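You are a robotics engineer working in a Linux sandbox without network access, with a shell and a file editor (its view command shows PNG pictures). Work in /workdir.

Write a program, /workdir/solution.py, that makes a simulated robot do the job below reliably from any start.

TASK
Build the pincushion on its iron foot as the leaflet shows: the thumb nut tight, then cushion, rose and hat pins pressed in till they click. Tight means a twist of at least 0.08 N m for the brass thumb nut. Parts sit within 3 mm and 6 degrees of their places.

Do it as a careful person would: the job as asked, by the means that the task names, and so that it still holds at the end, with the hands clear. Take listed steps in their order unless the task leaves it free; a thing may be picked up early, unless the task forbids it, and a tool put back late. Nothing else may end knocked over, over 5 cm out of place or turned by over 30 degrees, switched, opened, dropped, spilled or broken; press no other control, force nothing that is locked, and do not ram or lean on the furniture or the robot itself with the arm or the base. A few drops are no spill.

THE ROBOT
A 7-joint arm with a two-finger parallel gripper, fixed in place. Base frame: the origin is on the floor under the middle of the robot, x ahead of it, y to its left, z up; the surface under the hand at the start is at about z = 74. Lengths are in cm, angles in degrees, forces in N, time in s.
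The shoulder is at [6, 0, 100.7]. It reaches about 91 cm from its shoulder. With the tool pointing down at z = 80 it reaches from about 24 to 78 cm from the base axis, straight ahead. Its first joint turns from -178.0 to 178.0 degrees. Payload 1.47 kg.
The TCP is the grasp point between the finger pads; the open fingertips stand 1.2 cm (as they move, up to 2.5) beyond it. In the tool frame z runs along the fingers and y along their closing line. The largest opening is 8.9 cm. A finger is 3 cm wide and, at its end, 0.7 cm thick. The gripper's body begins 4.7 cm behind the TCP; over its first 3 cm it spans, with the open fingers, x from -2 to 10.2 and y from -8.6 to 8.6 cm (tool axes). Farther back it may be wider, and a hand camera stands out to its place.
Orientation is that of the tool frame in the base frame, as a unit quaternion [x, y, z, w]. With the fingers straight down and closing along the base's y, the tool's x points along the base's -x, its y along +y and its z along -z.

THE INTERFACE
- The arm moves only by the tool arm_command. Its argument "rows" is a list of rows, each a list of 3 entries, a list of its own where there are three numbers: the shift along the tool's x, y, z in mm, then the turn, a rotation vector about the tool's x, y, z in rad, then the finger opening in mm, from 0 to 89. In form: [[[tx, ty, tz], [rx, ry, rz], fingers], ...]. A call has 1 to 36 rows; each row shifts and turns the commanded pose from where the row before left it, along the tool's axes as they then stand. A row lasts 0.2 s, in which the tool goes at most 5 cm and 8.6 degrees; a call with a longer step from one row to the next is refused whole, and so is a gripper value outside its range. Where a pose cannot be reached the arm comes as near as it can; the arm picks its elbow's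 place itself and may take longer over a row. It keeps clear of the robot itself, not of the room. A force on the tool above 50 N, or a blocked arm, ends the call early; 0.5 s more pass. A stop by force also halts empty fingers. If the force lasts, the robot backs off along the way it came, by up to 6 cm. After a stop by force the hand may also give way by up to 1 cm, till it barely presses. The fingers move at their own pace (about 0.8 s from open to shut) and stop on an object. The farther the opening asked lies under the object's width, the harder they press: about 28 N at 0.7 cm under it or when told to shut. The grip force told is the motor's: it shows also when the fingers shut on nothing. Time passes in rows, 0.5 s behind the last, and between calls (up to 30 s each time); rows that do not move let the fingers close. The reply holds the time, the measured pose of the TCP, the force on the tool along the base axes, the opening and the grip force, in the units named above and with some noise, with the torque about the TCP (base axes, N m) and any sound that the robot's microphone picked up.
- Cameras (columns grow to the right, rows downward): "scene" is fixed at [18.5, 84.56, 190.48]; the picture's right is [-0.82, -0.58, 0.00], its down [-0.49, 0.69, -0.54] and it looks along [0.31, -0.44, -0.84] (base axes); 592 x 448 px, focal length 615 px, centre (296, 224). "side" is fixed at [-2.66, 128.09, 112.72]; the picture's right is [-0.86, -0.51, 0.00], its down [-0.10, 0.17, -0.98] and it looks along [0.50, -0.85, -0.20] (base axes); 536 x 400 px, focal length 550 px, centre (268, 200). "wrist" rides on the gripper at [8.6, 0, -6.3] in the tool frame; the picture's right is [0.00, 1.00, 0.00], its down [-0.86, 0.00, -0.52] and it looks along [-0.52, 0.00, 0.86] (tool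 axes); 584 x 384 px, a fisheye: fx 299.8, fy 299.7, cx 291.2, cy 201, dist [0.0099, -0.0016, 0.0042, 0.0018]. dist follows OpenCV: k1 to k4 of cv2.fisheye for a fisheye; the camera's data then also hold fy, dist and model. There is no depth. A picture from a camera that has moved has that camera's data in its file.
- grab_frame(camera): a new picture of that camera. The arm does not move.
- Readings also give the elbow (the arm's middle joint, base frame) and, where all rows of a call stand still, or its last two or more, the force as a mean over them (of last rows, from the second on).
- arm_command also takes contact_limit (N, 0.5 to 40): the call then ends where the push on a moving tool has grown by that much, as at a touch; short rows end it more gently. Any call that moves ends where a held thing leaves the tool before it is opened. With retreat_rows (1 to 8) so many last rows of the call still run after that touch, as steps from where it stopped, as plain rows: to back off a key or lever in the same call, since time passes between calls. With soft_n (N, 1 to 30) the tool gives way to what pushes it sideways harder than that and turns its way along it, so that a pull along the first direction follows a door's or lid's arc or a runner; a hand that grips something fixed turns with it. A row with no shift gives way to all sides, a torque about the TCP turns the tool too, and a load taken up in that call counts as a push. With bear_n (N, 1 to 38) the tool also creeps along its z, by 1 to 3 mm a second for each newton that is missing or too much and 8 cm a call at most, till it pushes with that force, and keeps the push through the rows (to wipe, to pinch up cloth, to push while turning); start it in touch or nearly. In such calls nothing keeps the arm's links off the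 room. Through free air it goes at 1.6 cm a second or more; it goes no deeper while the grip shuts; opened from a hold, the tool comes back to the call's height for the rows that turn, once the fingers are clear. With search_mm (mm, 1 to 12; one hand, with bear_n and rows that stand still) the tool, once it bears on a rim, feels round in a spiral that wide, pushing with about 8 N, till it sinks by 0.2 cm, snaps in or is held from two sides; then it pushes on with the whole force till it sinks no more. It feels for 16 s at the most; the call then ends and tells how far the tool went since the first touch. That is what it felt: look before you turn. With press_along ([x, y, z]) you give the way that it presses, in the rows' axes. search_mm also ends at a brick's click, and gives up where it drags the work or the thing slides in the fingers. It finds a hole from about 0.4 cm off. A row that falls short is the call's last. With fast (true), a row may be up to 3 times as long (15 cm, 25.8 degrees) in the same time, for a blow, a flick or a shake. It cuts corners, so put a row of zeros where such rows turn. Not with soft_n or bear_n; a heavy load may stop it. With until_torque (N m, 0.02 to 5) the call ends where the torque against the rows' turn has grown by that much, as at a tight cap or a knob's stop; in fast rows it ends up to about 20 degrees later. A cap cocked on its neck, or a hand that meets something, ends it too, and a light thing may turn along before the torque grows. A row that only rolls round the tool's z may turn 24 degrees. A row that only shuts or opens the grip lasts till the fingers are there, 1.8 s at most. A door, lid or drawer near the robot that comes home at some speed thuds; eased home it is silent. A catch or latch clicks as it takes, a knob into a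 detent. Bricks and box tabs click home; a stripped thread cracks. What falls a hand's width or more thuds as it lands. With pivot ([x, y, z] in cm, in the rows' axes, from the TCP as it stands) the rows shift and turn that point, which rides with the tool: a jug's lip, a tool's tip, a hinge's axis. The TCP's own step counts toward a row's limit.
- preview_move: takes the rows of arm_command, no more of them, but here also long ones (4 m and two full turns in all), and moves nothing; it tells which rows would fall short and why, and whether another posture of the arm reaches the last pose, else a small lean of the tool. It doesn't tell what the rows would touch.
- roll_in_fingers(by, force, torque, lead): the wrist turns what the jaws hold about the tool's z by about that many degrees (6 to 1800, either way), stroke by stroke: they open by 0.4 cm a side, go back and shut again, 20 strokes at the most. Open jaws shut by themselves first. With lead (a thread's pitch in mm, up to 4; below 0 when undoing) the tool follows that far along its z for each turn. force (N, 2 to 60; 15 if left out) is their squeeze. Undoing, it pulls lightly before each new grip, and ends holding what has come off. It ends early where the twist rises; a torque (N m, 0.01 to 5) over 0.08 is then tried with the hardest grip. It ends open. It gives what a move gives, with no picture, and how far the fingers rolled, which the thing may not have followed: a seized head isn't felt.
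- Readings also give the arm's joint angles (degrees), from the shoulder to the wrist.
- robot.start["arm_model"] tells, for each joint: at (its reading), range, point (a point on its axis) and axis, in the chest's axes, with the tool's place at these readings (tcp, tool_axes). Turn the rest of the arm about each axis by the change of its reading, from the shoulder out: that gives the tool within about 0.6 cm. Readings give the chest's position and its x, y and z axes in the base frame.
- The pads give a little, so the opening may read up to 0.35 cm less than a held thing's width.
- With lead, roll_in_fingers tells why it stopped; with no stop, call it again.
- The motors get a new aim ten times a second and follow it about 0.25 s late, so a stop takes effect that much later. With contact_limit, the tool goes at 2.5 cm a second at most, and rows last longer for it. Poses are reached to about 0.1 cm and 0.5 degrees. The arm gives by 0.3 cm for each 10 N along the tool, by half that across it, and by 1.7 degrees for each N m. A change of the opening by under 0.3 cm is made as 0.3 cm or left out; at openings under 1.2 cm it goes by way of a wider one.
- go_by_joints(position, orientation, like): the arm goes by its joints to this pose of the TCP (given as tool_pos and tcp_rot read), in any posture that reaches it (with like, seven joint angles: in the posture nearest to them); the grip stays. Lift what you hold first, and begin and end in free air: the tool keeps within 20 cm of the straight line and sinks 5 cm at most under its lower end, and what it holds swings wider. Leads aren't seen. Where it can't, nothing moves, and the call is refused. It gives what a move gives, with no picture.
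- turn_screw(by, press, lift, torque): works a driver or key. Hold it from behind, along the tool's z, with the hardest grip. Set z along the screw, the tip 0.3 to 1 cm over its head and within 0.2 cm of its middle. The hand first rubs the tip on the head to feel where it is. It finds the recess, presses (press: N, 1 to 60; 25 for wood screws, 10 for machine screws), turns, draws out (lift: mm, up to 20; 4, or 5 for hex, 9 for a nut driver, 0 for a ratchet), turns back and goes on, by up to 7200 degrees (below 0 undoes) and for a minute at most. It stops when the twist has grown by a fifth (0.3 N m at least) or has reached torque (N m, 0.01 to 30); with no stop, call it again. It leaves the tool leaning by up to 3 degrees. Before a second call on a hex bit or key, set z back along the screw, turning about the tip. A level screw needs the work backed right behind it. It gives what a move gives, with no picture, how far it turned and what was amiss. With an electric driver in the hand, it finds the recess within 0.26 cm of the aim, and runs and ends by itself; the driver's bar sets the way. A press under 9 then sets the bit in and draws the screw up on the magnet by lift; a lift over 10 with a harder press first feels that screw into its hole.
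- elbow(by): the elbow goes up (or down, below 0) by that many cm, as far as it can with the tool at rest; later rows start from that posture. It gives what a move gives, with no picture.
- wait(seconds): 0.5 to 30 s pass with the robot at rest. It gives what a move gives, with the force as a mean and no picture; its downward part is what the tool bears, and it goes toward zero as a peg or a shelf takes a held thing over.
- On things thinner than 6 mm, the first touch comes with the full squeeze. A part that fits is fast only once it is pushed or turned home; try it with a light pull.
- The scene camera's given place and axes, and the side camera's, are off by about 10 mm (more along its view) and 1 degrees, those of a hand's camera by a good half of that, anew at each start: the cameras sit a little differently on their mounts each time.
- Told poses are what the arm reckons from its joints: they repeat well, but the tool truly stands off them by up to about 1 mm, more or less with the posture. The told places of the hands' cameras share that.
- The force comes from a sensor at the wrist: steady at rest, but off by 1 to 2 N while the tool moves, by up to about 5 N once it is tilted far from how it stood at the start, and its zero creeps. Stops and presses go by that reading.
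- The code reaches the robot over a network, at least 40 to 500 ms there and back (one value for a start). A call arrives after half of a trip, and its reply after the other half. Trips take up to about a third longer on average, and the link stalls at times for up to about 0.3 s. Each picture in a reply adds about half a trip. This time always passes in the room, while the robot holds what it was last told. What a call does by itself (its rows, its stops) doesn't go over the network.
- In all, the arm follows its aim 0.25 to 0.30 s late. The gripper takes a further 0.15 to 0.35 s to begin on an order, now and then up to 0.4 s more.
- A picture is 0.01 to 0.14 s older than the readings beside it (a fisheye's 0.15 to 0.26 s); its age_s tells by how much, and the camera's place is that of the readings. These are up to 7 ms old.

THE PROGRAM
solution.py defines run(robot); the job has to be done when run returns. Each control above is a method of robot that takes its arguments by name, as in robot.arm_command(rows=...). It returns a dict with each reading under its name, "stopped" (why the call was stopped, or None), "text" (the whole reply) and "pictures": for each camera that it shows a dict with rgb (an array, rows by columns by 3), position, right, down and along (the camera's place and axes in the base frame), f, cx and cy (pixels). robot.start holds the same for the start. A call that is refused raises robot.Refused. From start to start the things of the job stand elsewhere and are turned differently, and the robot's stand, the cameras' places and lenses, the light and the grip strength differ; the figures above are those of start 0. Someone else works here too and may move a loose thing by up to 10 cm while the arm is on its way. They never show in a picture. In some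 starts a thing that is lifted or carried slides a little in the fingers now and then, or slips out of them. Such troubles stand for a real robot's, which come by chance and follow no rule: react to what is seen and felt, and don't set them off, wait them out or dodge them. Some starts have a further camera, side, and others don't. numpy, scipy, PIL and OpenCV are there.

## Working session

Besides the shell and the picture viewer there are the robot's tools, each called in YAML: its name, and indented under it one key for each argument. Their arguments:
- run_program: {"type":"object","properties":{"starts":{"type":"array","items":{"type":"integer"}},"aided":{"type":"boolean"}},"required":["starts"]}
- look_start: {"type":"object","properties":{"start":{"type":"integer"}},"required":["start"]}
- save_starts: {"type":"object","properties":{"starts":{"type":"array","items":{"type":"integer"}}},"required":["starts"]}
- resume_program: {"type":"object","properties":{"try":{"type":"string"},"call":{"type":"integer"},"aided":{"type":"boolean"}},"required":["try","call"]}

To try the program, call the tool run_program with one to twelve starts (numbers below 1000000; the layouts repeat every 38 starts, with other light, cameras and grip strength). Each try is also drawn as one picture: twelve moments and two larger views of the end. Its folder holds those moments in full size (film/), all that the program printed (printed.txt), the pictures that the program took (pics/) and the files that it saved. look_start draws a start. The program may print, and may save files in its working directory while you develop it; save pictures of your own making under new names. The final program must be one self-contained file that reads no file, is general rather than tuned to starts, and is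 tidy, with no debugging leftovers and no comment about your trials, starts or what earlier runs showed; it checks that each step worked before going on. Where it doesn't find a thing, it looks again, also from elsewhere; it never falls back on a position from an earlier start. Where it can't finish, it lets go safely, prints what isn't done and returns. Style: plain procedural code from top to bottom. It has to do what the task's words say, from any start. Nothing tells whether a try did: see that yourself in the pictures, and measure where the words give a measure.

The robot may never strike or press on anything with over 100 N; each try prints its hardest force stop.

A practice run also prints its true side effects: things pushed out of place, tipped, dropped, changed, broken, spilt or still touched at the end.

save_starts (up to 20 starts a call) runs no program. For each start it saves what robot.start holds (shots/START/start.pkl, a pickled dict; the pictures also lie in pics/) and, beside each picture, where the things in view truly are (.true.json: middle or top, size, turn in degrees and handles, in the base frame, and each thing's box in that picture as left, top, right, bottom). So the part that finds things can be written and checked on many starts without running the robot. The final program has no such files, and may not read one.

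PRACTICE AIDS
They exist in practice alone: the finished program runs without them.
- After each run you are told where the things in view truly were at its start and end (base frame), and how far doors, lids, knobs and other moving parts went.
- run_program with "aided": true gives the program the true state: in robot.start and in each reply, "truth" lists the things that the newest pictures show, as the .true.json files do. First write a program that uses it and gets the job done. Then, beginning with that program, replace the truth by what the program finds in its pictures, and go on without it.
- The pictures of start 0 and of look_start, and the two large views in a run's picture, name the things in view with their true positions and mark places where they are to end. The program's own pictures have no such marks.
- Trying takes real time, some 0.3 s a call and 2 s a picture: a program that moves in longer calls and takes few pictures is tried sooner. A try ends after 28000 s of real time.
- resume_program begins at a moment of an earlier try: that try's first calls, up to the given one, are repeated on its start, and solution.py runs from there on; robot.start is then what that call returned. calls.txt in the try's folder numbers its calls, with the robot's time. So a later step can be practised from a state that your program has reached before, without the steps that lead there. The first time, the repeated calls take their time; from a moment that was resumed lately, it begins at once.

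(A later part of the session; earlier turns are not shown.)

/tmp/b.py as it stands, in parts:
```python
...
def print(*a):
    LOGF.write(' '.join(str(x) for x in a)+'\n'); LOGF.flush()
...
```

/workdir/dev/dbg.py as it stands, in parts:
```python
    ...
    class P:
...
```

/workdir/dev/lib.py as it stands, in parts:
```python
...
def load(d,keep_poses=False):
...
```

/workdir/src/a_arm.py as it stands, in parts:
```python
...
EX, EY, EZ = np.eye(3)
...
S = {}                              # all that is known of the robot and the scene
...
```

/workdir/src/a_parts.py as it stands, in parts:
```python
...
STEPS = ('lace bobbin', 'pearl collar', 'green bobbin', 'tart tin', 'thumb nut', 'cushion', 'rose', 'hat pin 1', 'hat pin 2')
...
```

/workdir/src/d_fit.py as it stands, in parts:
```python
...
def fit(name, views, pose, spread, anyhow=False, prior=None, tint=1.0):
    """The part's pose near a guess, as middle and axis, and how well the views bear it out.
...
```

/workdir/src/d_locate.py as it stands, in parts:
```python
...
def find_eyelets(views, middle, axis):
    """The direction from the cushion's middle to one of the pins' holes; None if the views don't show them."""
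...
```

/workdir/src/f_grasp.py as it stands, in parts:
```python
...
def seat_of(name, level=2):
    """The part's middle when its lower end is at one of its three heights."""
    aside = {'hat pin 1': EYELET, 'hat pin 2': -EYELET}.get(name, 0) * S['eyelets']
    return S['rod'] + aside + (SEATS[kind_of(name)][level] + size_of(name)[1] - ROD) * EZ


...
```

```bash
cd /workdir && cat src/e_survey.py src/f_grasp.py dev/evalgrip.py dev/tail.py dev/dbg.py dev/edit.py dev/brief.py
```

```text
# ---------------------------------------------------------------- looking round

def look_round(robot, target, distances, elevations, count):
    """Pictures of the target from several sides."""
    return [look(robot) for p, R in viewpoints(target, distances, elevations, count) if travel(robot, p, R)]


def survey(robot):
    """Pictures that show the whole work place, each spot from several sides."""
    set_fingers(robot, WIDE)
    return [view for along in (0, 18, -18)
            for view in look_round(robot, S['board'] + [-1, along, 0], [33, 37], [55, 70, 85], 3)]


def begin(robot):
    """Take in the first readings; gives the first pictures."""
    start = robot.start
    S.update({'arm': start['arm_model'], 'chest': np.array(start['chest position'], float), 'clicks': 0, 'opening': WIDE,
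              'held': None, 'load': np.zeros((0, 4)), 'poses': {}, 'done': [], 'empty': [], 'lens shift': np.zeros(6),
              'aim': np.zeros(3), 'drawings': {}, 'dice': np.random.default_rng(0)})
    note(start)
    set_board(S['chest'] * [1, 1, 0] + [70, 0, TABLE + BOARD[2]], 0.0)
    views = [dict(view_of(picture), width=S['width'], p=S['p'], R=S['R']) for picture in start['pictures'].values()]
    place, axes = next(view['told'] for view in views if 'dist' in view)
    S['lens place'], S['lens axes'] = (place - S['p']) @ S['R'], S['R'].T @ axes
    return views


def learn_work_place(robot, views):
    """Find the board, the leaflet and the parts; True if the board was found."""
    for bearing in (0.0, 30.0, -30.0, 0.0):
        middle = find_board(views)
        if middle is not None:
            set_board(middle, 0.0)
            settle_arm(robot, *waiting_pose())
            views = survey(robot)
            nearer = find_board(views)
            set_board(middle if nearer is None else nearer, 0.0)
            if len(views) > 3 and measure_board(views):
                measure_leaflet(views)
                take_stock(views)
                return True
            regroup(robot)
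        settle_arm(robot, turn(EZ, bearing) @ [40, 0, TABLE + 36], turn(EZ, bearing + 180) @ DOWN)
        views = [look(robot), view_of(robot.grab_frame(camera='scene')['pictures']['scene'])]
    return False


def find(robot, name):
    """Measure a loose part from close by; where it isn't, look for it anew. True if it was found."""
    S['empty'] = []
    for _ in range(5):
        if name in S['poses']:
            middle = S['poses'][name][0]
            set_fingers(robot, WIDE)
            views = look_round(robot, middle, [14, 17, 20, 24, 29], [35, 50, 65, 80], 4)
            pose, support = measure(name, views, middle)
            if np.linalg.norm(pose[:3] - middle) > 1:
                pose, support = measure(name, views, pose[:3])
            if len(views) > 1 and is_there(name, support) and np.linalg.norm(pose[:3] - middle) < 3:
                S['poses'][name] = np.split(pose, 2)
                return True
            S['empty'].append(middle)
        take_stock(survey(robot))
    return False


# ---------------------------------------------------------------- choosing a grasp

# The leans at which a part may be put down, the best first, and how far the flat parts may hover then.
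LEANS = (0, 15, -15, 38, -38, 70, -70, 90, -90, 105, -105, 115, -115)
HOVER = {'tart tin': 1.0, 'rose': 1.5}


def seat_of(name, level=2):
    """The part's middle when its lower end is at one of its three heights."""
    aside = {'hat pin 1': EYELET, 'hat pin 2': -EYELET}.get(name, 0) * S['eyelets']
    return S['rod'] + aside + (SEATS[kind_of(name)][level] + size_of(name)[1] - ROD) * EZ


def grips_of(name):
    """Ways to hold a part: the hand's pitch against it, its middle and axis in the tool frame, and their worth."""
    width, heights, span = GRIPS[kind_of(name)]
    pitch, aside, depth, height = grid(np.arange(-180, 180, 10.0), [-1.1, -0.85, -0.65, -0.4, 0, 0.4, 0.65, 0.85, 1.1],
                                       [0.35, 0.48, 0.58, 0.7, 0.8, 0.9, 1.0, 1.3, 1.8], heights)
    axes = turn(EY, -pitch) @ -EZ
    middles = np.stack([aside, 0 * aside, fingertip(width) - depth], 1) - height[:, None] * axes
    margin = np.minimum(depth - span * np.abs(axes[:, 0]), 1.5 - np.abs(aside) - span * np.abs(axes[:, 2])) + span / 2
    worth = 2.5 * np.log(np.clip(margin, 0.1, 1.0)) + 0.1 * depth - 0.5 * np.abs(aside) + 1.5 * (height - heights[0])
    return pitch, middles, axes, worth


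def awkward(tilt):
    """The cost of working with the hand tilted so far from straight down."""
    return 0.02 * np.abs(tilt) + (tilt / 55) ** 2


def hand_gaps(p, R, widths, but=()):
    """For tool poses, the least gaps to the ground and to the things while the fingers go between these widths."""
    fingers = [balls[balls[:, 2] > -7] for balls in map(hand_balls, widths[1:])]
    return clearance(p, R, np.vstack([hand_balls(widths[0])] + fingers), but)


def poses_for(name, middle, grip, lean=0.0):
    """Tool poses, all round, that bring a part held in this grip to a place, with its axis leaning as asked."""
    upright = turn(EY, np.degrees(np.arctan2(grip[1][0], -grip[1][2]))) @ DOWN
    R = turn(EZ, np.arange(0, 360, 15.0)) @ turn(EY, lean) @ swing(upright @ grip[1], EZ) @ upright
    return middle - R @ grip[0], R


def mountable(name, pitch, middles):
    """Which grips leave the hand clear of the stack and the ground when the part is put in its place."""
    width, good = width_of(name), np.zeros(len(pitch), bool)
    loose = [other for other in S['poses'] if other not in S['done']]
    chosen = np.flatnonzero(np.abs(pitch - 20) < 81)
    for bearing in (0.0, 180.0, 90.0, -90.0):
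        chosen = chosen[~good[chosen]]
        R = turn(EZ, bearing + 180) @ turn(EY, pitch[chosen]) @ DOWN
        p = seat_of(name, 1) - np.einsum('nij,nj->ni', R, middles[chosen])
        if len(p):
            ground, things = hand_gaps(p, R, (width + 0.8, width), loose)
            good[chosen] = (ground > 0.5) & (things > 0.09)
    return good


def grasps(name, middle, axis, pitch, middles, worth):
    """The best reachable grasps of a loose part among these grips: grip's number, tool pose and opening."""
    width = width_of(name)
    spokes = turn(axis, np.arange(0, 360, 10.0)) @ unit(np.cross(np.cross(axis, EZ + 1e-3 * EX), axis))
    frames = np.stack([spokes, np.cross(axis, spokes), 0 * spokes + axis], -1)
    pitches, number = np.unique(pitch, return_inverse=True)
    R = frames[:, None] @ turn(EY, pitches) @ DOWN
    q, reachable = np.zeros(R.shape[:2] + (7,)), angle(R[..., 2], -EZ) < 72
    if not reachable.any():
        return
    q[reachable], reachable[reachable] = inverse(middle - 2 * R[reachable][..., 2], R[reachable])
    side, k = np.nonzero(reachable[:, number])
    cost = strain(q) + awkward(angle(R[..., 2], -EZ))
    R, worth = R[side, number[k]], worth[k] - cost[side, number[k]]
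    p = middle - np.einsum('nij,nj->ni', R, middles[k])
    tips = np.array([(x, y * (width / 2 + 0.7), fingertip(width)) for x in (-1.5, 1.5) for y in (-1, 1)])
    order = np.flatnonzero(to_ground(p[:, None] + tips @ np.swapaxes(R, 1, 2)).min(1) > 0.12)
    order = order[np.argsort(-worth[order])]
    for play, least in ((1.6, 0.35), (0.9, 0.12)):
        for batch in np.array_split(order, len(order) // 400 + 1):
            if len(batch):
                ground, things = hand_gaps(p[batch], R[batch], (width + play, width), [name])
                good = np.flatnonzero((ground > 0.12) & (things > least))
                for i in batch[good[np.argsort(-worth[batch[good]] - 1.2 * np.minimum(things[good], 1.2))]][:3]:
                    if inverse(np.array([p[i], p[i] - 4 * R[i, :, 2], p[i] + 4 * EZ]), R[[i, i, i]])[1].all():
                        yield k[i], p[i], R[i], width + play


def best_pose(p, R, width, but=(), rise=4.0):
    """Of several tool poses the one that is clear, in reach also from above, and handiest; None if none is."""
    if not len(p):
        return None
    q, good = inverse(p, R)
    ground, things = hand_gaps(p, R, (width + 0.8, width), but)
    good &= inverse(p + rise * EZ, R)[1] & (ground > 0.1) & (things > -0.1)
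    worth = np.minimum(things, 2) - 0.002 * np.abs(q - S['q']).sum(1) - 2 * strain(q)
    k = np.argmax(np.where(good, worth, -np.inf))
    return (p[k], R[k]) if good[k] else None


def free_spots(name):
    """Flat places with the most room round them, where a part can be put down."""
    spots = ground_at(np.stack(grid(np.arange(-20, 9, 1.5), np.arange(-30, 31, 1.5), [0]), -1) + S['board'])
    edge = np.abs((np.abs((spots - S['board']) @ S['board axes'])[:, :2] - BOARD[:2]).max(1))
    worth = np.minimum(np.minimum(to_things(spots + EZ, [name]), 2 * edge), 10)
    worth += 0.4 * np.minimum(np.linalg.norm(spots - S['board'], axis=1), 23)
    worth -= 0.2 * np.abs(np.linalg.norm(spots[:, :2], axis=1) - 58) + 2 * (spots[:, 2] < S['board'][2] - 0.5)
    found = []
    for _ in range(3):
        found.append(spots[worth.argmax()])
        worth[np.linalg.norm(spots - found[-1], axis=1) < 8] = -np.inf
    return found


def height_of(name, lean):
    """How high the part's middle is when it touches the ground at this lean."""
    return (profile_of(name) @ [abs(np.sin(np.radians(lean))), -np.cos(np.radians(lean))]).max()


def put_down_pose(name, grip, lean):
    """A tool pose with the held part on a free spot, leaning to the robot's left or right; None if there is none."""
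    width = width_of(name)
    for spot in free_spots(name):
        p, R = poses_for(name, spot + height_of(name, lean) * EZ, grip, lean)
        p[:, 2] += np.clip(0.15 - hand_gaps(p, R, (width + 0.8, width))[0], 0, HOVER.get(name, 0.3) + 0.3)
        sideways = np.abs(R @ grip[1] @ unit(spot * [1, 1, 0])) < 0.6
        pose = best_pose(p[sideways], R[sideways], width, [name])
        if pose:
            return pose
    return None


def plan_grasp(name):
    """A grasp from which the part can be mounted, or else put down nearer to upright.

    Gives the grip, the tool pose, the opening and the lean to put it down at (None to mount it); None if there is none.
    """
    middle, axis = S['poses'][name]
    ends = [axis]
    if name in REVERSIBLE:
        outward = (middle - S['board']) / BOARD * [1, 1, 0]
        axis = axis * np.sign(axis @ (EZ + 0.3 * unit(outward ** 5)))
        ends = [axis, -axis]
    pitch, middles, axes, worth = grips_of(name)
    direct = mountable(name, pitch, middles)
    for lean in (None,) + LEANS:
        tilt = (pitch + (lean or 0) + 180) % 360 - 180
        chosen, cost = np.flatnonzero(direct), awkward(tilt)
        if lean is not None:
            up, balls = (turn(EY, tilt) @ DOWN)[:, 2], hand_balls(width_of(name))
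            lowest = (balls[:, :3] @ up.T - balls[:, 3:]).min(0) - (up * middles).sum(1)
            hover = np.maximum(0.15 - lowest - height_of(name, lean), 0)
            chosen, cost = np.flatnonzero((np.abs(tilt - 10) < 61) & (hover < HOVER.get(name, 0.3))), cost + hover
        for end in ends:
            found = grasps(name, middle, end, pitch[chosen], middles[chosen], (worth - cost)[chosen])
            for _, (k, p, R, opening) in zip(range(6), found):
                grip = middles[chosen[k]], axes[chosen[k]]
                if (mounting_pose(name, grip) if lean is None else put_down_pose(name, grip, lean)):
                    return grip, p, R, opening, lean
    return None


def mounting_pose(name, grip):
    """A tool pose with the held part where it is let go on the stack; None if there is none."""
    rim, release, _ = SEATS[kind_of(name)]
    return best_pose(*poses_for(name, seat_of(name, 1), grip), width_of(name), [name], rim - release + 2)
exec(open('/workdir/dev/lib.py').read())
from multiprocessing import Pool
cv2.setNumThreads(1)
TN={'lace bobbin':'lace bobbin','pearl collar':'pearl collar','green bobbin':'green ribbon bobbin','tart tin':'tart tin','thumb nut':'brass thumb nut','cushion':'velvet cushion','rose':'ivory paper rose','hat pin':'pearl hat pin'}
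def grip_in(name, view, known, KS=0.05):
    R = view['R']
    def prior(poses):
        slide = np.clip(known[2] - poses[:, 2], 0, 2)
        shift = np.linalg.norm(poses[:, :3] + slide[:, None] * EZ - known[:3], axis=1)
        return -KS * slide - 0.12 * (shift + angle(poses[:, 3:], known[3:]) / 30)
    tint = 0.6 if name == 'rose' else 0.2
    spread = np.pad(R.T * [[0.25], [0.05], [0.25]], (0, 3))
    spread[3, 3:] = 0.12 * np.cross(R[:, 1], known[3:])
    fits = [fit(name, [view], known - slide * np.r_[EZ, 0, 0, 0], spread, False, prior, tint) for slide in (0, 0.7, 1.4)]
    pose, support = max(fits, key=lambda found: found[1] + prior(found[0][None])[0])
    if angle(pose[3:], known[3:]) < (15 if name == 'rose' else 3):
        spread[3] = 0
        pose, support = fit(name, [view], np.r_[pose[:3], known[3:]], 0.4 * spread, False, prior, tint)
    return pose,support
def job(d):
    V=load(d); out=[]; seen=set(); cnt={}
    for f in S['fits']:
        if f['tag'].startswith('see_grip') and f['views'][0] not in seen:
            seen.add(f['views'][0]); v=V[f['views'][0]]; name=f['name']; R=v['R']; cnt[name]=cnt.get(name,0)+1
            if cnt[name]>2: continue
            c=[t for t in v['truth'] or [] if t['name']==TN[kind_of(name)]]
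            if not c: continue
            t=min(c,key=lambda t:np.linalg.norm(t['centre']-f['start'][:3])); row=[]
            for off in (0,1.0):
                g,s=grip_in(name,v,f['start']+np.r_[0,0,off,0,0,0])
                e=g[:3]-t['centre']; row+=[np.linalg.norm(e[:2]),e[2],angle(g[3:],f['start'][3:]),s]
            e=f['start'][:3]-t['centre']
            out.append((d[5:],f['views'][0],name,np.array([np.linalg.norm(e[:2]),e[2]]+row)))
    return out
if __name__=='__main__':
    with Pool(2) as P: A=sum(P.map(job,sorted(x for a in sys.argv[1:] for x in glob.glob(a))),[])
    pickle.dump(A,open('/tmp/grip.pkl','wb'))
    for k in TN:
        X=np.array([a[3] for a in A if kind_of(a[2])==k]); q=lambda i:np.percentile(np.abs(X[:,i]),[50,90,100])
        print(f'{k:13}',len(X),'before',q(0),q(1),'after',q(2),q(3),q(4).round(),'sup',np.percentile(X[:,5],[0,10,50]),'| slid',q(6),q(7),q(8).round())
    for a in A:
        if a[3][2]>.35 or abs(a[3][3])>.45 or a[3][4]>5: print(*a)
TN={'lace bobbin':'lace bobbin','pearl collar':'pearl collar','green bobbin':'green ribbon bobbin','tart tin':'tart tin','thumb nut':'brass thumb nut','cushion':'velvet cushion','rose':'ivory paper rose','hat pin':'pearl hat pin'}
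def tru(name,near):
    c=[t for t in S.get('truth') or [] if t['name']==TN[kind_of(name)]]
    if not c: return ''
    t=min(c,key=lambda t:np.linalg.norm(np.array(t['centre'])-near))
    return f"err {near-np.array(t['centre'])} true {t['centre']} tilt {t.get('tilt')} yaw {t.get('yaw')}"
def fmt(x):
    if isinstance(x,dict): return 'view'
    if isinstance(x,(tuple,list)): return '('+', '.join(fmt(y) for y in x)+')' if len(x)<8 else f'[{len(x)}]'
    if isinstance(x,np.ndarray) and x.shape==(3,3): return f'R(z{x[:,2]},x{x[:,0]})'
    if isinstance(x,float): return f'{x:.2f}'
    return str(x)
DEPTH=[0]
def wrap(fn,extra=None,quiet=False):
    f=globals()[fn]
    def g(*a,**k):
        args=[x for x in a if not hasattr(x,'arm_command')]
        old=S.get('tag'); S['tag']=fn+(':'+args[0] if args and isinstance(args[0],str) else '')
        if not quiet: dbg('  '*DEPTH[0]+f"> {fn} t{S.get('time',0):.0f} call {CALLS[0]}",args[0] if args and isinstance(args[0],str) else '')
        DEPTH[0]+=1; t0=time.process_time()
        try: r=f(*a,**k)
        finally: DEPTH[0]-=1; S['tag']=old
        dbg('  '*DEPTH[0]+f"< {fn} t{S.get('time',0):.0f} cpu{time.process_time()-t0:.1f}",fmt(r),extra(r,*args) if extra else '')
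        return r
    globals()[fn]=g
def state(*a):
    r=S['reply']; return f"p {S['p']} F {r['contact_force']} T {r['wrist_torque']} w {S['width']} clicks {S['clicks']}"
def x_find(r,name): return f"{fmt(S['poses'][name])} {tru(name,S['poses'][name][0])}" if name in S['poses'] else ''
def x_grip(r,name):
    v=LOG[-1]; return f"grip {fmt(S['grip'])} w {S['width']} tilt {angle(v['R']@S['grip'][1],EZ):.1f} {tru(name,v['p']+v['R']@S['grip'][0])}"
_fit=fit
def fit(name,views,pose,*a,**k):
    r=_fit(name,views,pose,*a,**k)
    if S.get('tag','').split(':')[0] in ('see_grip','pick_up','see_on_stack'):
        dbg('  '*DEPTH[0]+'fit',[v.get('n') for v in views],'shift',r[0][:3]-pose[:3],f'turn {angle(r[0][3:],pose[3:]):.1f} support {r[1]:.2f} / {SUPPORT[kind_of(name)][1]}','before:',tru(name,pose[:3])[:24])
        FITS.append(dict(tag=S['tag'],name=name,views=[v.get('n') for v in views],start=pose,got=r,poses=dict(S['poses']),grip=S.get('grip')))
    return r
FITS=[]; CALLS=[0]
for fn in ('regroup','learn_work_place','survey','do_step','pick_up','line_up','put_down','mount','secure','withdraw'): wrap(fn,(lambda r,*a: '') )
for fn in ('slide_down','press','screw_down','press_from_above','take_from_above'): wrap(fn,state)
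for fn in ('poke','close_on','reach_down','let_go'): wrap(fn,state,True)
wrap('find',x_find); wrap('see_grip',x_grip,True); wrap('plan_grasp',None,True); wrap('measure',None,True) if 0 else None
wrap('take_stock',lambda r,*a:' '.join(f"{k}{v[0]}" for k,v in S['poses'].items() if k not in S['done']),True)
wrap('see_on_stack',lambda r,name:(f"seat{r[0]-seat_of(name)} "+tru(name,r[0])) if r[0] is not None else tru(name,seat_of(name)))
wrap('find_eyelets',None,True); wrap('feed_in',lambda r,name,rim,R:f"offset {S['p']-rim} aim {S['aim']} j7 {S['q'][6]}")
class Spy:
    def __init__(s,r): s.r=r; s.start=r.start; s.Refused=r.Refused
    def __getattr__(s,n):
        f=getattr(s.r,n)
        def g(**k):
            r=f(**k); CALLS[0]+=1
            if n=='elbow': dbg('  '*DEPTH[0]+'elbow',k,f"dt {r['time_s']-S['time']:.1f}",S['q'].round(),'->',np.round(r['joint angles']),np.array(r['tool_pos'])-S['p'])
            if n=='roll_in_fingers' or r.get('heard') or (r.get('stopped') and not S.get('tag','').startswith('poke')):
                dbg('  '*DEPTH[0]+'!',n,{a:b for a,b in k.items() if a!='rows'},r.get('tool_pos'),'F',r.get('contact_force'),'T',r.get('wrist_torque'),str(r.get('stopped'))[:70],r.get('heard') or '', r['text'][-260:].replace('\n',' | ') if n=='roll_in_fingers' else '')
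            return r
        return g
_run=run
def run(robot):
    try: _run(Spy(robot))
    finally:
        S['fits']=FITS; dump()
    print(f"t {S['time']:.0f}")
import pickle, time
np.set_printoptions(precision=2,suppress=True,linewidth=200)
LOGF=open('dbg.txt','w')
def dbg(*a):
    LOGF.write(' '.join(str(x) for x in a)+'\n'); LOGF.flush()
LOG=[]
_look=look
def look(robot):
    class P:
        def grab_frame(self,**k):
            self.r=robot.grab_frame(**k); return self.r
    pr=P(); v=_look(pr)
    if pr.r.get('truth') is not None:
        S['truth']=pr.r['truth']
    LOG.append(dict({k:x for k,x in v.items() if k not in('rgb','log')},tag=S.get('tag'),truth=pr.r.get('truth'),at=(S['p'],S['R'],S['q']),time=S.get('time'),held=S.get('held'),n=len(LOG)))
    v['n']=len(LOG)-1
    return v
_note=note
def note(r):
    S['time']=r['time_s']; S['reply']=r
    return _note(r)
def dump():
    pickle.dump(dict(views=LOG,S={k:v for k,v in S.items() if k not in('reply','views','drawings')}),open('log.pkl','wb'))
_travel=travel
def travel(robot,p,R):
    t=S['time']; ok=_travel(robot,p,R)
    q=inverse(p,R)[0][0]
    if not ok or np.abs(S['q']-q).max()>25: dbg('    '*2+'travel',ok,f"t{S['time']:.0f} dt{S['time']-t:.1f}",p,'q',np.round(q).astype(int),'dq',np.round(S['q']-q).astype(int),'e',S['p']-p,S['reply']['stopped'] or '')
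    return ok
import re
def sub(f,a,b):
    f='/workdir/'+f; s=open(f).read(); assert a in s,(f,a); open(f,'w').write(s.replace(a,b))
def swap(f,name,new):
    f='/workdir/'+f; s=open(f).read(); i=s.index('def '+name+'('); m=re.search(r'\n\n\n(def |# ---|[A-Z]+ = )',s[i:]); j=i+m.start() if m else len(s)
    open(f,'w').write(s[:i]+new.strip('\n')+(s[j:] if m else '\n'))
import sys,re,glob
for d in sorted(x for a in sys.argv[1:] for x in glob.glob(a)):
    out=[]; cur=''; pokes=0
    for l in open(d+'/dbg.txt'):
        s=l.strip(); w=s.split()
        if s.startswith('> do_step'): out.append(cur); cur=f"  {' '.join(w[5:])[:9]}@{w[4]}:"
        elif s.startswith('< survey') and cur: cur+=' SURVEY'
        elif s.startswith('< find '):
            m=re.search(r'err (\[.*?\]).*tilt (\d+)',s)
            if w[4]!='True': cur+=' NOTFOUND'
            elif m:
                e=max(abs(float(x)) for x in m[1][1:-1].split())
                cur+=(f' err{e:.1f}' if e>.25 else '')+(f' t{m[2]}' if int(m[2])>3 else '')
        elif s.startswith('< plan_grasp'):
            if w[4]=='None': cur+=' NOPLAN'
            elif not s.endswith('None)'): cur+=' LEAN'+w[-1][:-1]
        elif s.startswith('< pick_up'): cur+=' pick' if w[4]=='True' else ' NOPICK'
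        elif s.startswith('< poke'): pokes+=1
        elif s.startswith('< see_grip'): cur+=' g'+(w[4] if float(w[4])>.35 or float(w[4])==0 else '')
        elif s.startswith('< feed_in'): cur+=f" {'in' if w[4]=='True' else 'NOTIN'}{pokes}"; pokes=0
        elif s.startswith('< put_down'): cur+=' PUT'
        elif s.startswith('< line_up') and w[4]=='None': cur+=' NOLINE'
        elif s.startswith('< see_on_stack'): cur+=' seen' if not w[4].startswith('(None') else ' UNSEEN'
        elif s.startswith('< take_from_above'): cur+=' take' if w[4]=='True' else ' NOTAKE'
        elif s.startswith('< screw_down'): cur+=' tight' if w[4]=='True' else ' NOTTIGHT'
        elif s.startswith('< press '): cur+=' click' if w[-1]!='0' else ' NOCLICK'
        elif s.startswith('< regroup'): cur+=' REGROUP'
        elif s.startswith('travel False'): cur+=' NOWAY'
        elif s.startswith('!'):
            if 'left the tool' in s: cur+=' SLIP'
            elif 'contact_limit' not in s and 'bear_n' not in s and 'roll_in' not in s: cur+=' !'+s[-60:]
            elif re.search('thud|crack',s): cur+=' THUD'
        elif s.startswith('< do_step') and w[4]!='True': cur+=' FAILED'
    out.append(cur)
    usual=re.compile(r' (pick g( g)? in[2-5] g( click)? seen|pick g( g)? in[2-5] g seen( take (tight )?seen)?( click seen)?)$')
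    print(d,open(d+'/printed.txt').read().replace('\n',' '))
    for o in out:
        if o and not usual.fullmatch(o.split(':',1)[1]): print(o[:420])
```

```bash
cd /workdir && cat dev/lib.py; cat /tmp/t5.py; python3 /tmp/t5.py 'runs/019_*' | cut -c1-260; ls runs | tail -30
```

```text
import sys,glob,pickle,json
import numpy as np
from PIL import Image
np.set_printoptions(precision=2,suppress=True,linewidth=170)
for _f in sorted(glob.glob('/workdir/src/*.py')): exec(compile(open(_f).read(),_f,'exec'))
_D={}
FULL={'lace':'lace bobbin','collar':'pearl collar','green':'green bobbin','tin':'tart tin','nut':'thumb nut','cushion':'cushion','rose':'rose','pin a':'hat pin','pin b':'hat pin'}
NAMES={'lace bobbin':'lace','pearl collar':'collar','green ribbon bobbin':'green','tart tin':'tin','brass thumb nut':'nut','velvet cushion':'cushion','ivory paper rose':'rose','pearl hat pin':'pin'}
def load(d,keep_poses=False):
    L=pickle.load(open(d+'/log.pkl','rb')); S.clear(); S.update(L['S']); S['drawings']=_D; S['dice']=np.random.default_rng(0)
    files=sorted(glob.glob(d+'/pics/*_wrist.png'),key=lambda f:int(f.split('/')[-1].split('_')[0]))[1:]
    files=files[len(files)-len(L['views']):]
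    V=[]
    for v,f in zip(L['views'],files):
        v=dict(v,rgb=np.array(Image.open(f).convert('RGB')),file=f)
        v.setdefault('holding',None)
        V.append(view_of(v))
    if not keep_poses: S['poses']={}
    return V
def truths(V):
    T={}
    for v in V:
        for t in v['truth'] or []:
            n=NAMES.get(t['name'],t['name'])
            if n=='pin': n+=' a' if t['centre'][1]>S['board'][1]-22 else ' b'
            T[n]=t
    return T
def crop_frame(v,c,up=EZ):
    place,_=lens_of(v); d=unit(c-place); r=unit(np.cross(d,up)); u=np.cross(r,d)
    return place,d,r,u,np.linalg.norm(c-place)
def crop(v,c,half,n=240,up=EZ,gain=True):
    place,d,r,u,D=crop_frame(v,c,up)
    g=(np.arange(n)+.5-n/2)/n*2*half
    X=c+g[None,:,None]*r-g[:,None,None]*u
    im=cv2.remap(v['rgb'],np.float32(project(v,X)),None,cv2.INTER_CUBIC)
    if gain: im=np.clip(im*(235/np.percentile(im,99.5)),0,255).astype(np.uint8)
    return np.ascontiguousarray(im)
def to_crop(v,c,half,X,n=240,up=EZ):
    place,d,r,u,D=crop_frame(v,c,up); Y=X-place; s=D/(Y@d)
    return np.stack([(Y@r)*s,-(Y@u)*s],-1)/(2*half)*n+n/2-.5
def sheet(ims,cols,out='/tmp/a.png'):
    ims=list(ims)+[np.zeros_like(ims[0])]*(-len(ims)%cols)
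    Image.fromarray(np.vstack([np.hstack(ims[i:i+cols]) for i in range(0,len(ims),cols)])).save(out)
def vtruth(v,name):
    return truths([v]).get(name)

def overlay(v,kind,pose,half=None,n=240,c=None):
    c=pose[:3] if c is None else c; half=half or np.linalg.norm(size_of(kind))+.4
    im=crop(v,c,half,n); place=lens_of(v)[0]; eye=place-pose[:3]; axis=unit(pose[3:]); side=unit(np.cross(axis,eye))
    sh=drawings(kind,min((12, 19, 32), key=lambda d: abs(d - np.linalg.norm(eye))))
    P=sh[0][int(round((180-angle(eye,axis))/5))][:SHEET]@np.stack([np.cross(side,axis),side,axis])+pose[:3]
    for u in to_crop(v,c,half,P,n): cv2.circle(im,tuple(np.int32(np.round(u*4))),3,(0,255,255),-1,cv2.LINE_AA,2)
    return im
import pickle,glob,sys
for d in sorted(glob.glob(sys.argv[1])):
    L=pickle.load(open(d+'/log.pkl','rb')); out=[];last=None
    for v in L['views']:
        c=[t for t in v['truth'] or [] if t['name']=='velvet cushion']
        if c and c[0]['centre'][2]>88:
            y=(c[0]['yaw']%180)-90
            if y!=last: out.append(f"{v['tag'].replace('see_','')}@{v['time']:.0f}:{y:.0f}"); last=y
    print(d[9:],*out)
start1 grip:cushion@827:-55 grip:cushion@836:-56 on_stack:cushion@850:-55 on_stack:cushion@881:0 grip:hat pin 1@1168:-1 on_stack:hat pin 1@1184:-3
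start10 grip:cushion@860:-55 on_stack:cushion@885:-54 on_stack:cushion@922:2 on_stack:hat pin 1@1149:1 on_stack:hat pin 2@1235:2
start11 grip:cushion@860:-51 on_stack:cushion@921:0 grip:hat pin 1@1151:-1 on_stack:hat pin 2@1256:0
start15 grip:cushion@774:22 on_stack:cushion@833:0 grip:hat pin 1@1105:-1 on_stack:hat pin 1@1123:-2 on_stack:hat pin 2@1203:0
start20 grip:cushion@800:-55 on_stack:cushion@853:-1 on_stack:rose@979:0 grip:hat pin 1@1034:-1 on_stack:hat pin 1@1050:-3 on_stack:hat pin 2@1128:-2
start22 grip:cushion@786:36 on_stack:cushion@844:0 grip:hat pin 1@1065:-2 on_stack:hat pin 2@1164:-1
start27 grip:cushion@887:-15 on_stack:cushion@946:0 on_stack:hat pin 1@1523:-1
start28 grip:cushion@914:-43 on_stack:cushion@968:1 grip:rose@1073:0 on_stack:hat pin 1@1186:-2 grip:hat pin 2@1242:-4
start3 grip:cushion@819:72 on_stack:cushion@875:0 on_stack:cushion@906:-1 grip:hat pin 1@1100:0 grip:hat pin 2@1163:1 on_stack:hat pin 2@1217:0
start31 grip:cushion@782:-54 on_stack:cushion@848:0 grip:hat pin 1@1073:-1 grip:hat pin 2@1172:3 on_stack:hat pin 2@1192:5
start34 grip:cushion@875:-76 grip:cushion@884:-75 on_stack:cushion@932:0 on_stack:hat pin 1@1204:-2
start6 grip:cushion@686:-56 grip:cushion@695:-55 on_stack:cushion@740:0 on_stack:hat pin 1@955:-1 grip:hat pin 2@1105:10 grip:hat pin 2@1128:12
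015_start53
016_start35
017_start0
017_start18
017_start21
017_start7
018_start0
018_start16
018_start18
018_start2
018_start21
018_start27
018_start34
018_start36
018_start4
018_start5
018_start7
018_start9
019_start1
019_start10
019_start11
019_start15
019_start20
019_start22
019_start27
019_start28
019_start3
019_start31
019_start34
019_start6
```

```bash
cd /workdir && cat > dev/evalskew.py <<'EOF'
exec(open('/workdir/dev/lib.py').read())
from multiprocessing import Pool
cv2.setNumThreads(1)
def job(d):
    V=load(d); out=[]; seen=set()
    for f in S['fits']:
        if f['tag'].startswith('see_on_stack') and f['name'] in STEPS[5:] and tuple(f['views']) not in seen:
            seen.add(tuple(f['views'])); views=[V[k] for k in f['views']]
            if not views or not views[0]['truth']: continue
            T=[t for v in views for t in v['truth']]
            c=[t for t in T if t['name']=='velvet cushion']
            if not c or c[0]['centre'][2]>89.5: continue
            yaw=(c[0]['yaw']%180)-90
            pins=sorted({tuple(t['centre']) for t in T if t['name']=='pearl hat pin' and t['centre'][2]>90},key=lambda c:-c[1])
            ys=S['board axes'][:,1]; byaw=np.degrees(np.arctan2(-ys[0],ys[1]))
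            sk=lambda e: np.degrees(np.arctan(-e[0]/e[1]))
            cm,cs=fit('cushion',views,np.r_[seat_of('cushion'),EZ],np.diag([.15,.15,.15,0,0,0]))
            e=find_eyelets(views,cm[:3],EZ)
            row=dict(eye=None if e is None else round(sk(e)-yaw,1))
            if f['name']=='hat pin 1':
                p1,s1=fit('hat pin 1',views,np.r_[f['got'][0][:3],EZ],np.diag([.15,.15,.15,0,0,0]))
                row['pin1']=round(sk(p1[:3]-cm[:3])-yaw,1); row['pin1rod']=round(sk(p1[:3]-S['rod'])-yaw,1)
            if f['name']=='hat pin 2':
                p2=f['got'][0]; g=np.r_[2*S['rod'][:2]-p2[:2],p2[2],EZ]
                p1,s1=fit('hat pin 1',views,g,np.diag([.15,.15,.15,0,0,0]))
                row['pins']=round(sk(p1[:3]-p2[:3])-yaw,1); row['s']=round(s1,2)
                row['pin2']=round(sk(p2[:3]-cm[:3])-yaw,1)
                if len(pins)==2: row['true']=round(sk(np.subtract(*pins)),1)
            out.append((d[5:],f['name'],len(views),'yaw',round(yaw,1),'board',round(byaw,1),{k:(None if v is None else float(v)) for k,v in row.items()}))
    return out
if __name__=='__main__':
    with Pool(2) as P: A=sum(P.map(job,sorted(x for a in sys.argv[1:] for x in glob.glob(a))),[])
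    for n in STEPS[5:]:
        B=[a for a in A if a[1]==n]
        for k in ('eye','pin1','pin1rod','pins','pin2'):
            x=[a[-1][k] for a in B if k in a[-1]]
            if x:
                y=np.array([v for v in x if v is not None]); print(n,k,len(x),'none',len(x)-len(y),'mean',y.mean().round(2),'abs50/90/100',np.percentile(abs(y),[50,90,100]))
    for a in A:
        if a[1]=='hat pin 2': print(*a)
EOF
time python3 dev/evalskew.py 'runs/01[89]_*'
```

```text
cushion eye 69 none 0 mean -0.12 abs50/90/100 [0.2 0.5 0.6]
rose eye 45 none 0 mean -0.34 abs50/90/100 [0.4 0.9 1.3]
hat pin 1 eye 23 none 0 mean -2.6 abs50/90/100 [2.8  3.68 3.9 ]
hat pin 1 pin1 23 none 0 mean 0.53 abs50/90/100 [ 0.5   1.74 17.1 ]
hat pin 1 pin1rod 23 none 0 mean -0.13 abs50/90/100 [ 1.2   3.18 16.1 ]
hat pin 2 eye 24 none 0 mean 6.61 abs50/90/100 [ 7.55 26.91 78.9 ]
hat pin 2 pins 24 none 0 mean -0.06 abs50/90/100 [0.7  1.27 4.2 ]
hat pin 2 pin2 24 none 0 mean -0.18 abs50/90/100 [1.1  3.14 8.3 ]
018_start0 hat pin 2 3 yaw 1.0 board -0.0 {'eye': 9.3, 'pins': -0.1, 's': 0.43, 'pin2': -0.4, 'true': -0.0}
018_start16 hat pin 2 3 yaw -2.0 board 0.1 {'eye': 5.2, 'pins': 0.3, 's': 0.44, 'pin2': 0.0, 'true': -1.4}
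018_start18 hat pin 2 3 yaw 0.0 board 0.1 {'eye': 8.9, 'pins': 0.3, 's': 0.38, 'pin2': 0.6, 'true': -0.0}
018_start2 hat pin 2 3 yaw -1.0 board 0.0 {'eye': -32.4, 'pins': -0.0, 's': 0.4, 'pin2': -0.4, 'true': -1.4}
018_start21 hat pin 2 3 yaw 2.0 board -0.0 {'eye': 43.2, 'pins': 0.4, 's': 0.36, 'pin2': 1.1, 'true': 1.4}
018_start36 hat pin 2 3 yaw 0.0 board 0.1 {'eye': 8.2, 'pins': 0.4, 's': 0.36, 'pin2': 1.1, 'true': -0.0}
018_start4 hat pin 2 3 yaw 0.0 board -0.0 {'eye': 6.2, 'pins': 0.9, 's': 0.5, 'pin2': 3.2, 'true': 1.4}
018_start5 hat pin 2 3 yaw 0.0 board 0.1 {'eye': 8.2, 'pins': 0.7, 's': 0.38, 'pin2': 1.2, 'true': 1.4}
018_start7 hat pin 2 3 yaw -3.0 board 0.0 {'eye': 6.9, 'pins': 0.7, 's': 0.41, 'pin2': 0.7, 'true': -2.8}
018_start9 hat pin 2 3 yaw 2.0 board -0.0 {'eye': 7.6, 'pins': 0.9, 's': 0.34, 'pin2': 0.5, 'true': 2.8}
019_start1 hat pin 2 3 yaw -3.0 board 0.0 {'eye': 5.3, 'pins': -1.2, 's': 0.47, 'pin2': -2.0, 'true': -4.2}
019_start10 hat pin 2 3 yaw 2.0 board 0.0 {'eye': 5.9, 'pins': 0.0, 's': 0.25, 'pin2': 0.4, 'true': 2.7}
019_start11 hat pin 2 3 yaw 0.0 board 0.0 {'eye': 7.5, 'pins': 0.2, 's': 0.32, 'pin2': 1.5, 'true': -0.0}
019_start15 hat pin 2 3 yaw 0.0 board 0.0 {'eye': -9.9, 'pins': -0.4, 's': 0.35, 'pin2': 1.2, 'true': -1.4}
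019_start20 hat pin 2 3 yaw -2.0 board 0.0 {'eye': -14.1, 'pins': -0.5, 's': 0.39, 'pin2': -0.4, 'true': -2.8}
019_start22 hat pin 2 3 yaw -1.0 board 0.0 {'eye': 8.2, 'pins': 0.8, 's': 0.29, 'pin2': 2.0, 'true': -1.4}
019_start27 hat pin 2 3 yaw -1.0 board 0.1 {'eye': 6.4, 'pins': 1.0, 's': 0.43, 'pin2': 1.0, 'true': -0.0}
019_start28 hat pin 2 3 yaw -4.0 board 0.1 {'eye': 6.0, 'pins': 1.3, 's': 0.28, 'pin2': 1.3, 'true': -4.2}
019_start3 hat pin 2 3 yaw 0.0 board 0.1 {'eye': 78.9, 'pins': 1.1, 's': 0.39, 'pin2': 1.2, 'true': -0.0}
019_start31 hat pin 2 3 yaw 5.0 board -0.1 {'eye': -12.9, 'pins': 1.0, 's': 0.35, 'pin2': 1.0, 'true': 5.6}
019_start34 hat pin 2 3 yaw -2.0 board 0.1 {'eye': 6.8, 'pins': 0.2, 's': 0.46, 'pin2': 0.3, 'true': -1.4}
019_start6 hat pin 2 3 yaw 12.0 board -0.0 {'eye': -3.1, 'pins': -4.2, 's': 0.42, 'pin2': -8.1, 'true': 8.5}
019_start6 hat pin 2 3 yaw 12.0 board -0.0 {'eye': -3.8, 'pins': -4.1, 's': 0.39, 'pin2': -8.3, 'true': 8.5}
019_start6 hat pin 2 3 yaw 12.0 board -0.0 {'eye': 6.1, 'pins': -1.2, 's': 0.4, 'pin2': -3.0, 'true': 11.6}
real	1m7.332s
user	2m2.160s
sys	0m2.504s
```

```bash
cd /workdir && python3 dev/brief.py 'runs/019_start6' 'runs/019_start27'; awk '/> do_step.*hat pin 2/{f=1} f' runs/019_start6/dbg.txt | cut -c1-210 | head -90
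```

```text
runs/019_start27 The pincushion is built. t 1635 
  lace bobb@20: t90 pick g in4 g seen
  pearl col@63: pick g NOTIN38 g in2 g seen
  green bob@179: pick g in6 g seen
  rose@398: t39 NOPICK t39 pick SLIP NOWAY NOLINE PUT UNSEEN SURVEY t151 LEAN70 pick g PUT t151 LEAN-70 pick g PUT t156 LEAN-70 pick g PUT t86 pick g in7 g seen click seen
  hat pin 2@641: pick g in8 g click seen
runs/019_start6 The pincushion is built. t 1210 
  hat pin 1@360: pick g in8 g click seen
  hat pin 2@410: pick g0.00 NOTIN38 !3, 98.24] F [-0.4, -0.1, 0.2] T [0.03, -0.05, 0.03] None pop g0.00 in7 g0.00 click seen seen click seen
> do_step t963 call 410 hat pin 2
  > find t963 call 410 hat pin 2
        travel True t968 dt3.5 [53.75  4.05 84.23] q [  1  13   1 122  11  48  64] dq [ 37   4 -39  -1  13   3  -9] e [ 0.01 -0.04  0.02] 
        travel True t971 dt3.4 [54.89  3.67 84.16] q [ 4 31  0 94  0 79  0] dq [ 20   2 -25   1  12   0  -9] e [-0.08 -0.04 -0.04] 
  < find t980 cpu1.1 True ([53.93  3.56 78.33], [0. 0. 1.]) err [-0.07  0.06 -0.07] true [54.0, 3.5, 78.4] tilt 0 yaw -90.0
  < plan_grasp t980 cpu0.5 (([0.   0.   2.55], [ 0.  0. -1.]), [53.93  3.56 80.87], R(z[ 0.  0. -1.],x[ 1. -0.  0.]), 2.95, None) 
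  > pick_up t980 call 419 hat pin 2
    fit [106] shift [-0.    0.01  0.  ] turn 0.0 support 0.30 / 0.19 before: err [-0.07  0.06 -0.07] 
    < close_on t996 cpu0.0 True p [53.98  3.57 80.94] F [-0.1, -0.2, 0.8] T [0.03, -0.03, 0.01] w 1.32 clicks 0
  < pick_up t998 cpu0.3 True 
  > mount t998 call 428 hat pin 2
    > line_up t998 call 428 hat pin 2
        fit [107] shift [-0.33 -0.17  0.72] turn 10.5 support -0.15 / 0.19 before: err [-0.1   0.02  1.41] 
      < see_grip t1002 cpu0.2 0.00 grip ([0.   0.   2.55], [ 0.  0. -1.]) w 1.32 tilt 0.2 err [-0.1   0.02  1.41] true [59.5, 20.9, 94.2] tilt 0 yaw -90.0
    < line_up t1002 cpu0.3 ([59.49 20.95 95.13], R(z[-0.  0. -1.],x[0.97 0.26 0.  ])) 
    > feed_in t1002 call 430 hat pin 2
        ! arm_command {'contact_limit': 2} [60.03, 20.86, 96.54] F [-0.3, -0.4, 0.9] T [0.05, -0.02, 0.03] stopped in row 8: the force on the tool changed by as much as was aske snap 
      < poke t1006 cpu0.0 -0.18 p [60.03 20.86 96.54] F [-0.3, -0.4, 0.9] T [0.05, -0.02, 0.03] w 1.32 clicks 1
      < poke t1008 cpu0.0 -0.20 p [59.47 21.03 96.74] F [0.4, -0.4, -0.3] T [-0.02, -0.03, 0.0] w 1.32 clicks 1
      < poke t1012 cpu0.0 -0.11 p [59.4  20.71 96.65] F [-0.1, 0.0, 0.7] T [0.03, -0.07, 0.03] w 1.32 clicks 1
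      < poke t1015 cpu0.0 -0.14 p [59.61 20.75 96.68] F [-0.2, -0.2, 0.4] T [0.08, -0.01, 0.02] w 1.32 clicks 1
      < poke t1018 cpu0.0 -0.16 p [59.59 20.9  96.7 ] F [-0.2, -0.9, 0.4] T [0.04, -0.05, 0.03] w 1.32 clicks 1
      < poke t1020 cpu0.0 -0.24 p [59.57 21.03 96.78] F [0.1, -1.0, 0.1] T [-0.04, -0.05, 0.03] w 1.32 clicks 1
      < poke t1023 cpu0.0 -0.29 p [59.44 20.99 96.83] F [0.9, -1.3, -0.1] T [-0.05, -0.05, 0.02] w 1.32 clicks 1
      < poke t1026 cpu0.0 -0.25 p [59.31 21.   96.79] F [0.4, -1.1, 0.2] T [-0.02, -0.03, 0.01] w 1.32 clicks 1
      < poke t1028 cpu0.0 -0.16 p [59.24 20.73 96.7 ] F [0.0, -0.5, 0.3] T [0.05, -0.07, 0.03] w 1.32 clicks 1
      < poke t1031 cpu0.0 -0.19 p [59.47 20.67 96.73] F [-0.4, -0.1, 0.4] T [0.08, 0.02, 0.03] w 1.32 clicks 1
      < poke t1034 cpu0.0 -0.19 p [59.71 20.79 96.73] F [-0.5, -0.2, 0.2] T [0.02, -0.06, 0.03] w 1.32 clicks 1
      < poke t1037 cpu0.0 -0.30 p [59.69 20.98 96.84] F [-0.3, -1.2, 0.1] T [-0.03, -0.01, 0.02] w 1.32 clicks 1
      < poke t1039 cpu0.0 -0.34 p [59.55 21.11 96.88] F [0.4, -2.8, 0.3] T [-0.14, -0.08, 0.02] w 1.32 clicks 1
      < poke t1041 cpu0.0 -0.37 p [59.21 21.06 96.91] F [0.9, -1.5, 0.1] T [-0.12, -0.01, 0.01] w 1.32 clicks 1
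      < poke t1044 cpu0.0 -0.23 p [59.34 20.72 96.77] F [-0.1, 0.2, 0.7] T [0.1, -0.03, 0.03] w 1.32 clicks 1
      < poke t1047 cpu0.0 -0.24 p [59.61 20.64 96.78] F [-0.5, 0.4, 0.9] T [0.07, -0.01, 0.04] w 1.32 clicks 1
      < poke t1049 cpu0.0 -0.30 p [59.76 20.86 96.84] F [-0.8, -0.1, 0.4] T [-0.02, -0.03, 0.03] w 1.32 clicks 1
      < poke t1052 cpu0.0 -0.42 p [59.66 21.12 96.96] F [0.4, -1.6, 0.3] T [-0.07, -0.06, 0.02] w 1.32 clicks 1
      < poke t1054 cpu0.0 -0.40 p [59.31 21.14 96.94] F [1.9, -2.0, -0.1] T [-0.04, -0.13, 0.0] w 1.32 clicks 1
      < poke t1056 cpu0.0 -0.33 p [59.16 21.02 96.87] F [0.0, -0.9, 0.6] T [0.02, -0.02, 0.03] w 1.32 clicks 1
      < poke t1059 cpu0.0 -0.28 p [59.09 20.78 96.82] F [0.4, -0.1, 0.6] T [0.04, -0.06, 0.0] w 1.32 clicks 1
      < poke t1062 cpu0.0 -0.24 p [59.22 20.63 96.78] F [0.3, 0.3, 0.7] T [0.12, -0.06, 0.02] w 1.32 clicks 1
      < poke t1064 cpu0.0 -0.26 p [59.42 20.59 96.8 ] F [-0.7, 0.8, 0.7] T [0.11, -0.02, 0.04] w 1.32 clicks 1
      < poke t1067 cpu0.0 -0.26 p [59.58 20.49 96.8 ] F [-0.9, 0.8, 0.6] T [0.06, -0.09, 0.05] w 1.32 clicks 1
      < poke t1070 cpu0.0 -0.31 p [59.7  20.64 96.85] F [-0.6, -0.1, 0.3] T [0.06, -0.04, 0.03] w 1.32 clicks 1
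      < poke t1072 cpu0.0 -0.31 p [59.87 20.74 96.85] F [-0.6, -0.4, 0.5] T [-0.04, -0.02, 0.03] w 1.32 clicks 1
      < poke t1075 cpu0.0 -0.29 p [59.8  21.03 96.83] F [-0.2, -0.7, 0.9] T [0.11, -0.06, 0.03] w 1.32 clicks 1
      < poke t1077 cpu0.0 -0.38 p [59.81 21.19 96.92] F [0.1, -1.4, 0.5] T [-0.03, -0.1, 0.03] w 1.32 clicks 1
      < poke t1080 cpu0.0 -0.40 p [59.56 21.2  96.94] F [1.0, -2.9, 0.6] T [-0.07, -0.06, 0.02] w 1.32 clicks 1
      < poke t1082 cpu0.0 -0.43 p [59.46 21.35 96.97] F [0.5, -2.6, 1.0] T [-0.13, -0.07, 0.01] w 1.32 clicks 1
      < poke t1084 cpu0.0 -0.38 p [59.15 21.19 96.92] F [2.1, -1.4, 0.2] T [-0.07, -0.15, 0.01] w 1.32 clicks 1
      < poke t1087 cpu0.0 -0.32 p [59.07 21.09 96.86] F [0.2, -0.4, 0.5] T [0.03, -0.09, 0.01] w 1.32 clicks 1
      < poke t1089 cpu0.0 -0.26 p [59.28 20.53 96.8 ] F [0.1, 0.6, 0.5] T [0.12, -0.01, 0.02] w 1.32 clicks 1
      < poke t1092 cpu0.0 -0.28 p [59.68 20.55 96.82] F [-0.5, 1.0, 0.5] T [0.14, 0.01, 0.04] w 1.32 clicks 1
      < poke t1095 cpu0.0 -0.33 p [59.91 20.85 96.87] F [-0.7, -0.8, 0.0] T [0.02, -0.04, 0.04] w 1.32 clicks 1
      < poke t1097 cpu0.0 -0.45 p [59.71 21.23 96.99] F [0.3, -1.2, 0.3] T [0.0, -0.05, 0.02] w 1.32 clicks 1
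      < poke t1100 cpu0.0 -0.47 p [59.28 21.28 97.01] F [2.0, -1.7, -0.1] T [-0.01, -0.12, 0.01] w 1.32 clicks 1
      < poke t1102 cpu0.0 -0.36 p [59.02 21.   96.9 ] F [0.8, -0.5, 0.3] T [0.03, -0.04, 0.01] w 1.32 clicks 1
    < feed_in t1102 cpu0.5 False offset [-0.47  0.05  0.54] aim [-0.02 -0.03  0.  ] j7 2.8
    ! arm_command {} [58.95, 21.03, 98.24] F [-0.4, -0.1, 0.2] T [0.03, -0.05, 0.03] None pop 
    > line_up t1104 call 507 hat pin 2
        fit [108] shift [-0.33 -0.24  0.24] turn 2.9 support -0.17 / 0.19 before: err [-0.41  0.1   1.46] 
        fit [108] shift [ 0.05 -0.   -0.07] turn 0.0 support -0.19 / 0.19 before: err [-0.74 -0.14  1.7 ] 
      < see_grip t1105 cpu0.3 0.00 grip ([0.   0.   2.55], [ 0.  0. -1.]) w 1.32 tilt 0.4 err [-0.41  0.1   1.46] true [59.8, 20.9, 94.0] tilt 9 yaw -91.0
    < line_up t1105 cpu0.4 ([59.49 20.95 95.13], R(z[-0.  0. -1.],x[0.97 0.26 0.  ])) 
    > feed_in t1105 call 509 hat pin 2
      < poke t1109 cpu0.0 -1.35 p [60.18 20.99 97.71] F [-0.2, -0.7, 2.5] T [0.05, -0.09, 0.03] w 1.32 clicks 1
      < poke t1112 cpu0.0 -0.09 p [59.41 20.85 97.8 ] F [-0.2, -0.3, 1.4] T [0.03, -0.02, 0.02] w 1.32 clicks 1
      < poke t1115 cpu0.0 -0.06 p [59.42 20.82 97.77] F [-0.2, -0.4, 0.9] T [0.05, -0.03, 0.02] w 1.32 clicks 1
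      < poke t1118 cpu0.0 -0.05 p [59.54 20.77 97.76] F [-0.3, -0.2, 1.0] T [0.02, -0.05, 0.03] w 1.32 clicks 1
      < poke t1121 cpu0.0 -0.10 p [59.65 20.92 97.81] F [-0.2, -0.2, 1.0] T [0.01, -0.01, 0.02] w 1.32 clicks 1
      < poke t1124 cpu0.0 -0.03 p [59.56 21.03 97.74] F [-0.6, -0.1, 0.4] T [0.04, -0.08, 0.02] w 1.32 clicks 1
      < poke t1128 cpu0.0 0.46 p [59.36 21.03 97.25] F [-0.1, -0.3, 0.0] T [0.06, -0.02, 0.03] w 1.32 clicks 1
    < feed_in t1128 cpu0.1 True offset [-0.13  0.08  0.89] aim [-0.1   0.05  0.  ] j7 2.8
      fit [109] shift [-0.37 -0.26  0.19] turn 0.3 support -0.17 / 0.19 before: err [-0.23  0.08  1.48] 
      fit [109] shift [-0.04 -0.01 -0.07] turn 0.0 support -0.16 / 0.19 before: err [-0.6  -0.18  1.67] 
    < see_grip t1128 cpu0.3 0.00 grip ([0.   0.   2.55], [ 0.  0. -1.]) w 1.32 tilt 0.2 err [-0.23  0.08  1.48] true [59.5, 21.0, 93.2] tilt 5 yaw -90.0
    > press t1128 call 524 hat pin 2
    < press t1131 cpu0.0 None p [59.37 21.06 97.25] F [0.1, 0.0, 0.7] T [0.0, -0.03, 0.03] w 1.32 clicks 1
    < let_go t1135 cpu0.0 None p [ 59.37  21.02 103.46] F [-0.1, -0.4, 0.1] T [0.06, -0.02, 0.03] w 2.19 clicks 1
  < mount t1135 cpu1.6 True 
  > secure t1135 call 528 hat pin 2
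    > see_on_stack t1135 call 528 hat pin 2
      fit [110, 111, 112] shift [0.05 0.1  0.56] turn 0.0 support 0.37 / 0.19 before: err [-0.21 -0.05 -0.62] 
    < see_on_stack t1149 cpu0.8 ([59.54 21.05 93.14], (view, view, view)) seat[0.05 0.1  0.56] err [-0.16  0.05 -0.06] true [59.7, 21.0, 93.2] tilt 4 yaw -90.0
    > see_on_stack t1149 call 535 hat pin 2
      fit [113, 114, 115] shift [0.06 0.15 0.56] turn 0.0 support 0.34 / 0.19 before: err [-0.21 -0.05 -0.62] 
    < see_on_stack t1160 cpu0.8 ([59.55 21.09 93.14], (view, view, view)) seat[0.06 0.15 0.56] err [-0.15  0.09 -0.06] true [59.7, 21.0, 93.2] tilt 4 yaw -90.0
    > press_from_above t1160 call 542 hat pin 2
        ! arm_command {'contact_limit': 2} [59.62, 21.09, 98.55] F [-0.3, -0.2, 0.6] T [0.04, -0.01, 0.04] stopped in row 8: the force on the tool changed by as much as was aske  
      < reach_down t1171 cpu0.1 ([59.55 21.09 98.18], R(z[-0.  0. -1.],x[0.97 0.26 0.  ])) p [59.62 21.09 98.55] F [-0.3, -0.2, 0.6] T [0.04, -0.01, 0.04] w 0.0 clicks 0
      > press t1171 call 546 hat pin 2
        ! arm_command {'bear_n': 20, 'press_along': [0.0044941886698822335, -0.0034376741473097403, 0.9999839922042036], 'soft_n': 1.2} [59.94, 21.15, 97.78] F [-0.1, -0.7, 19.6] T [0.02, -0.01, 0.03] None snap
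```

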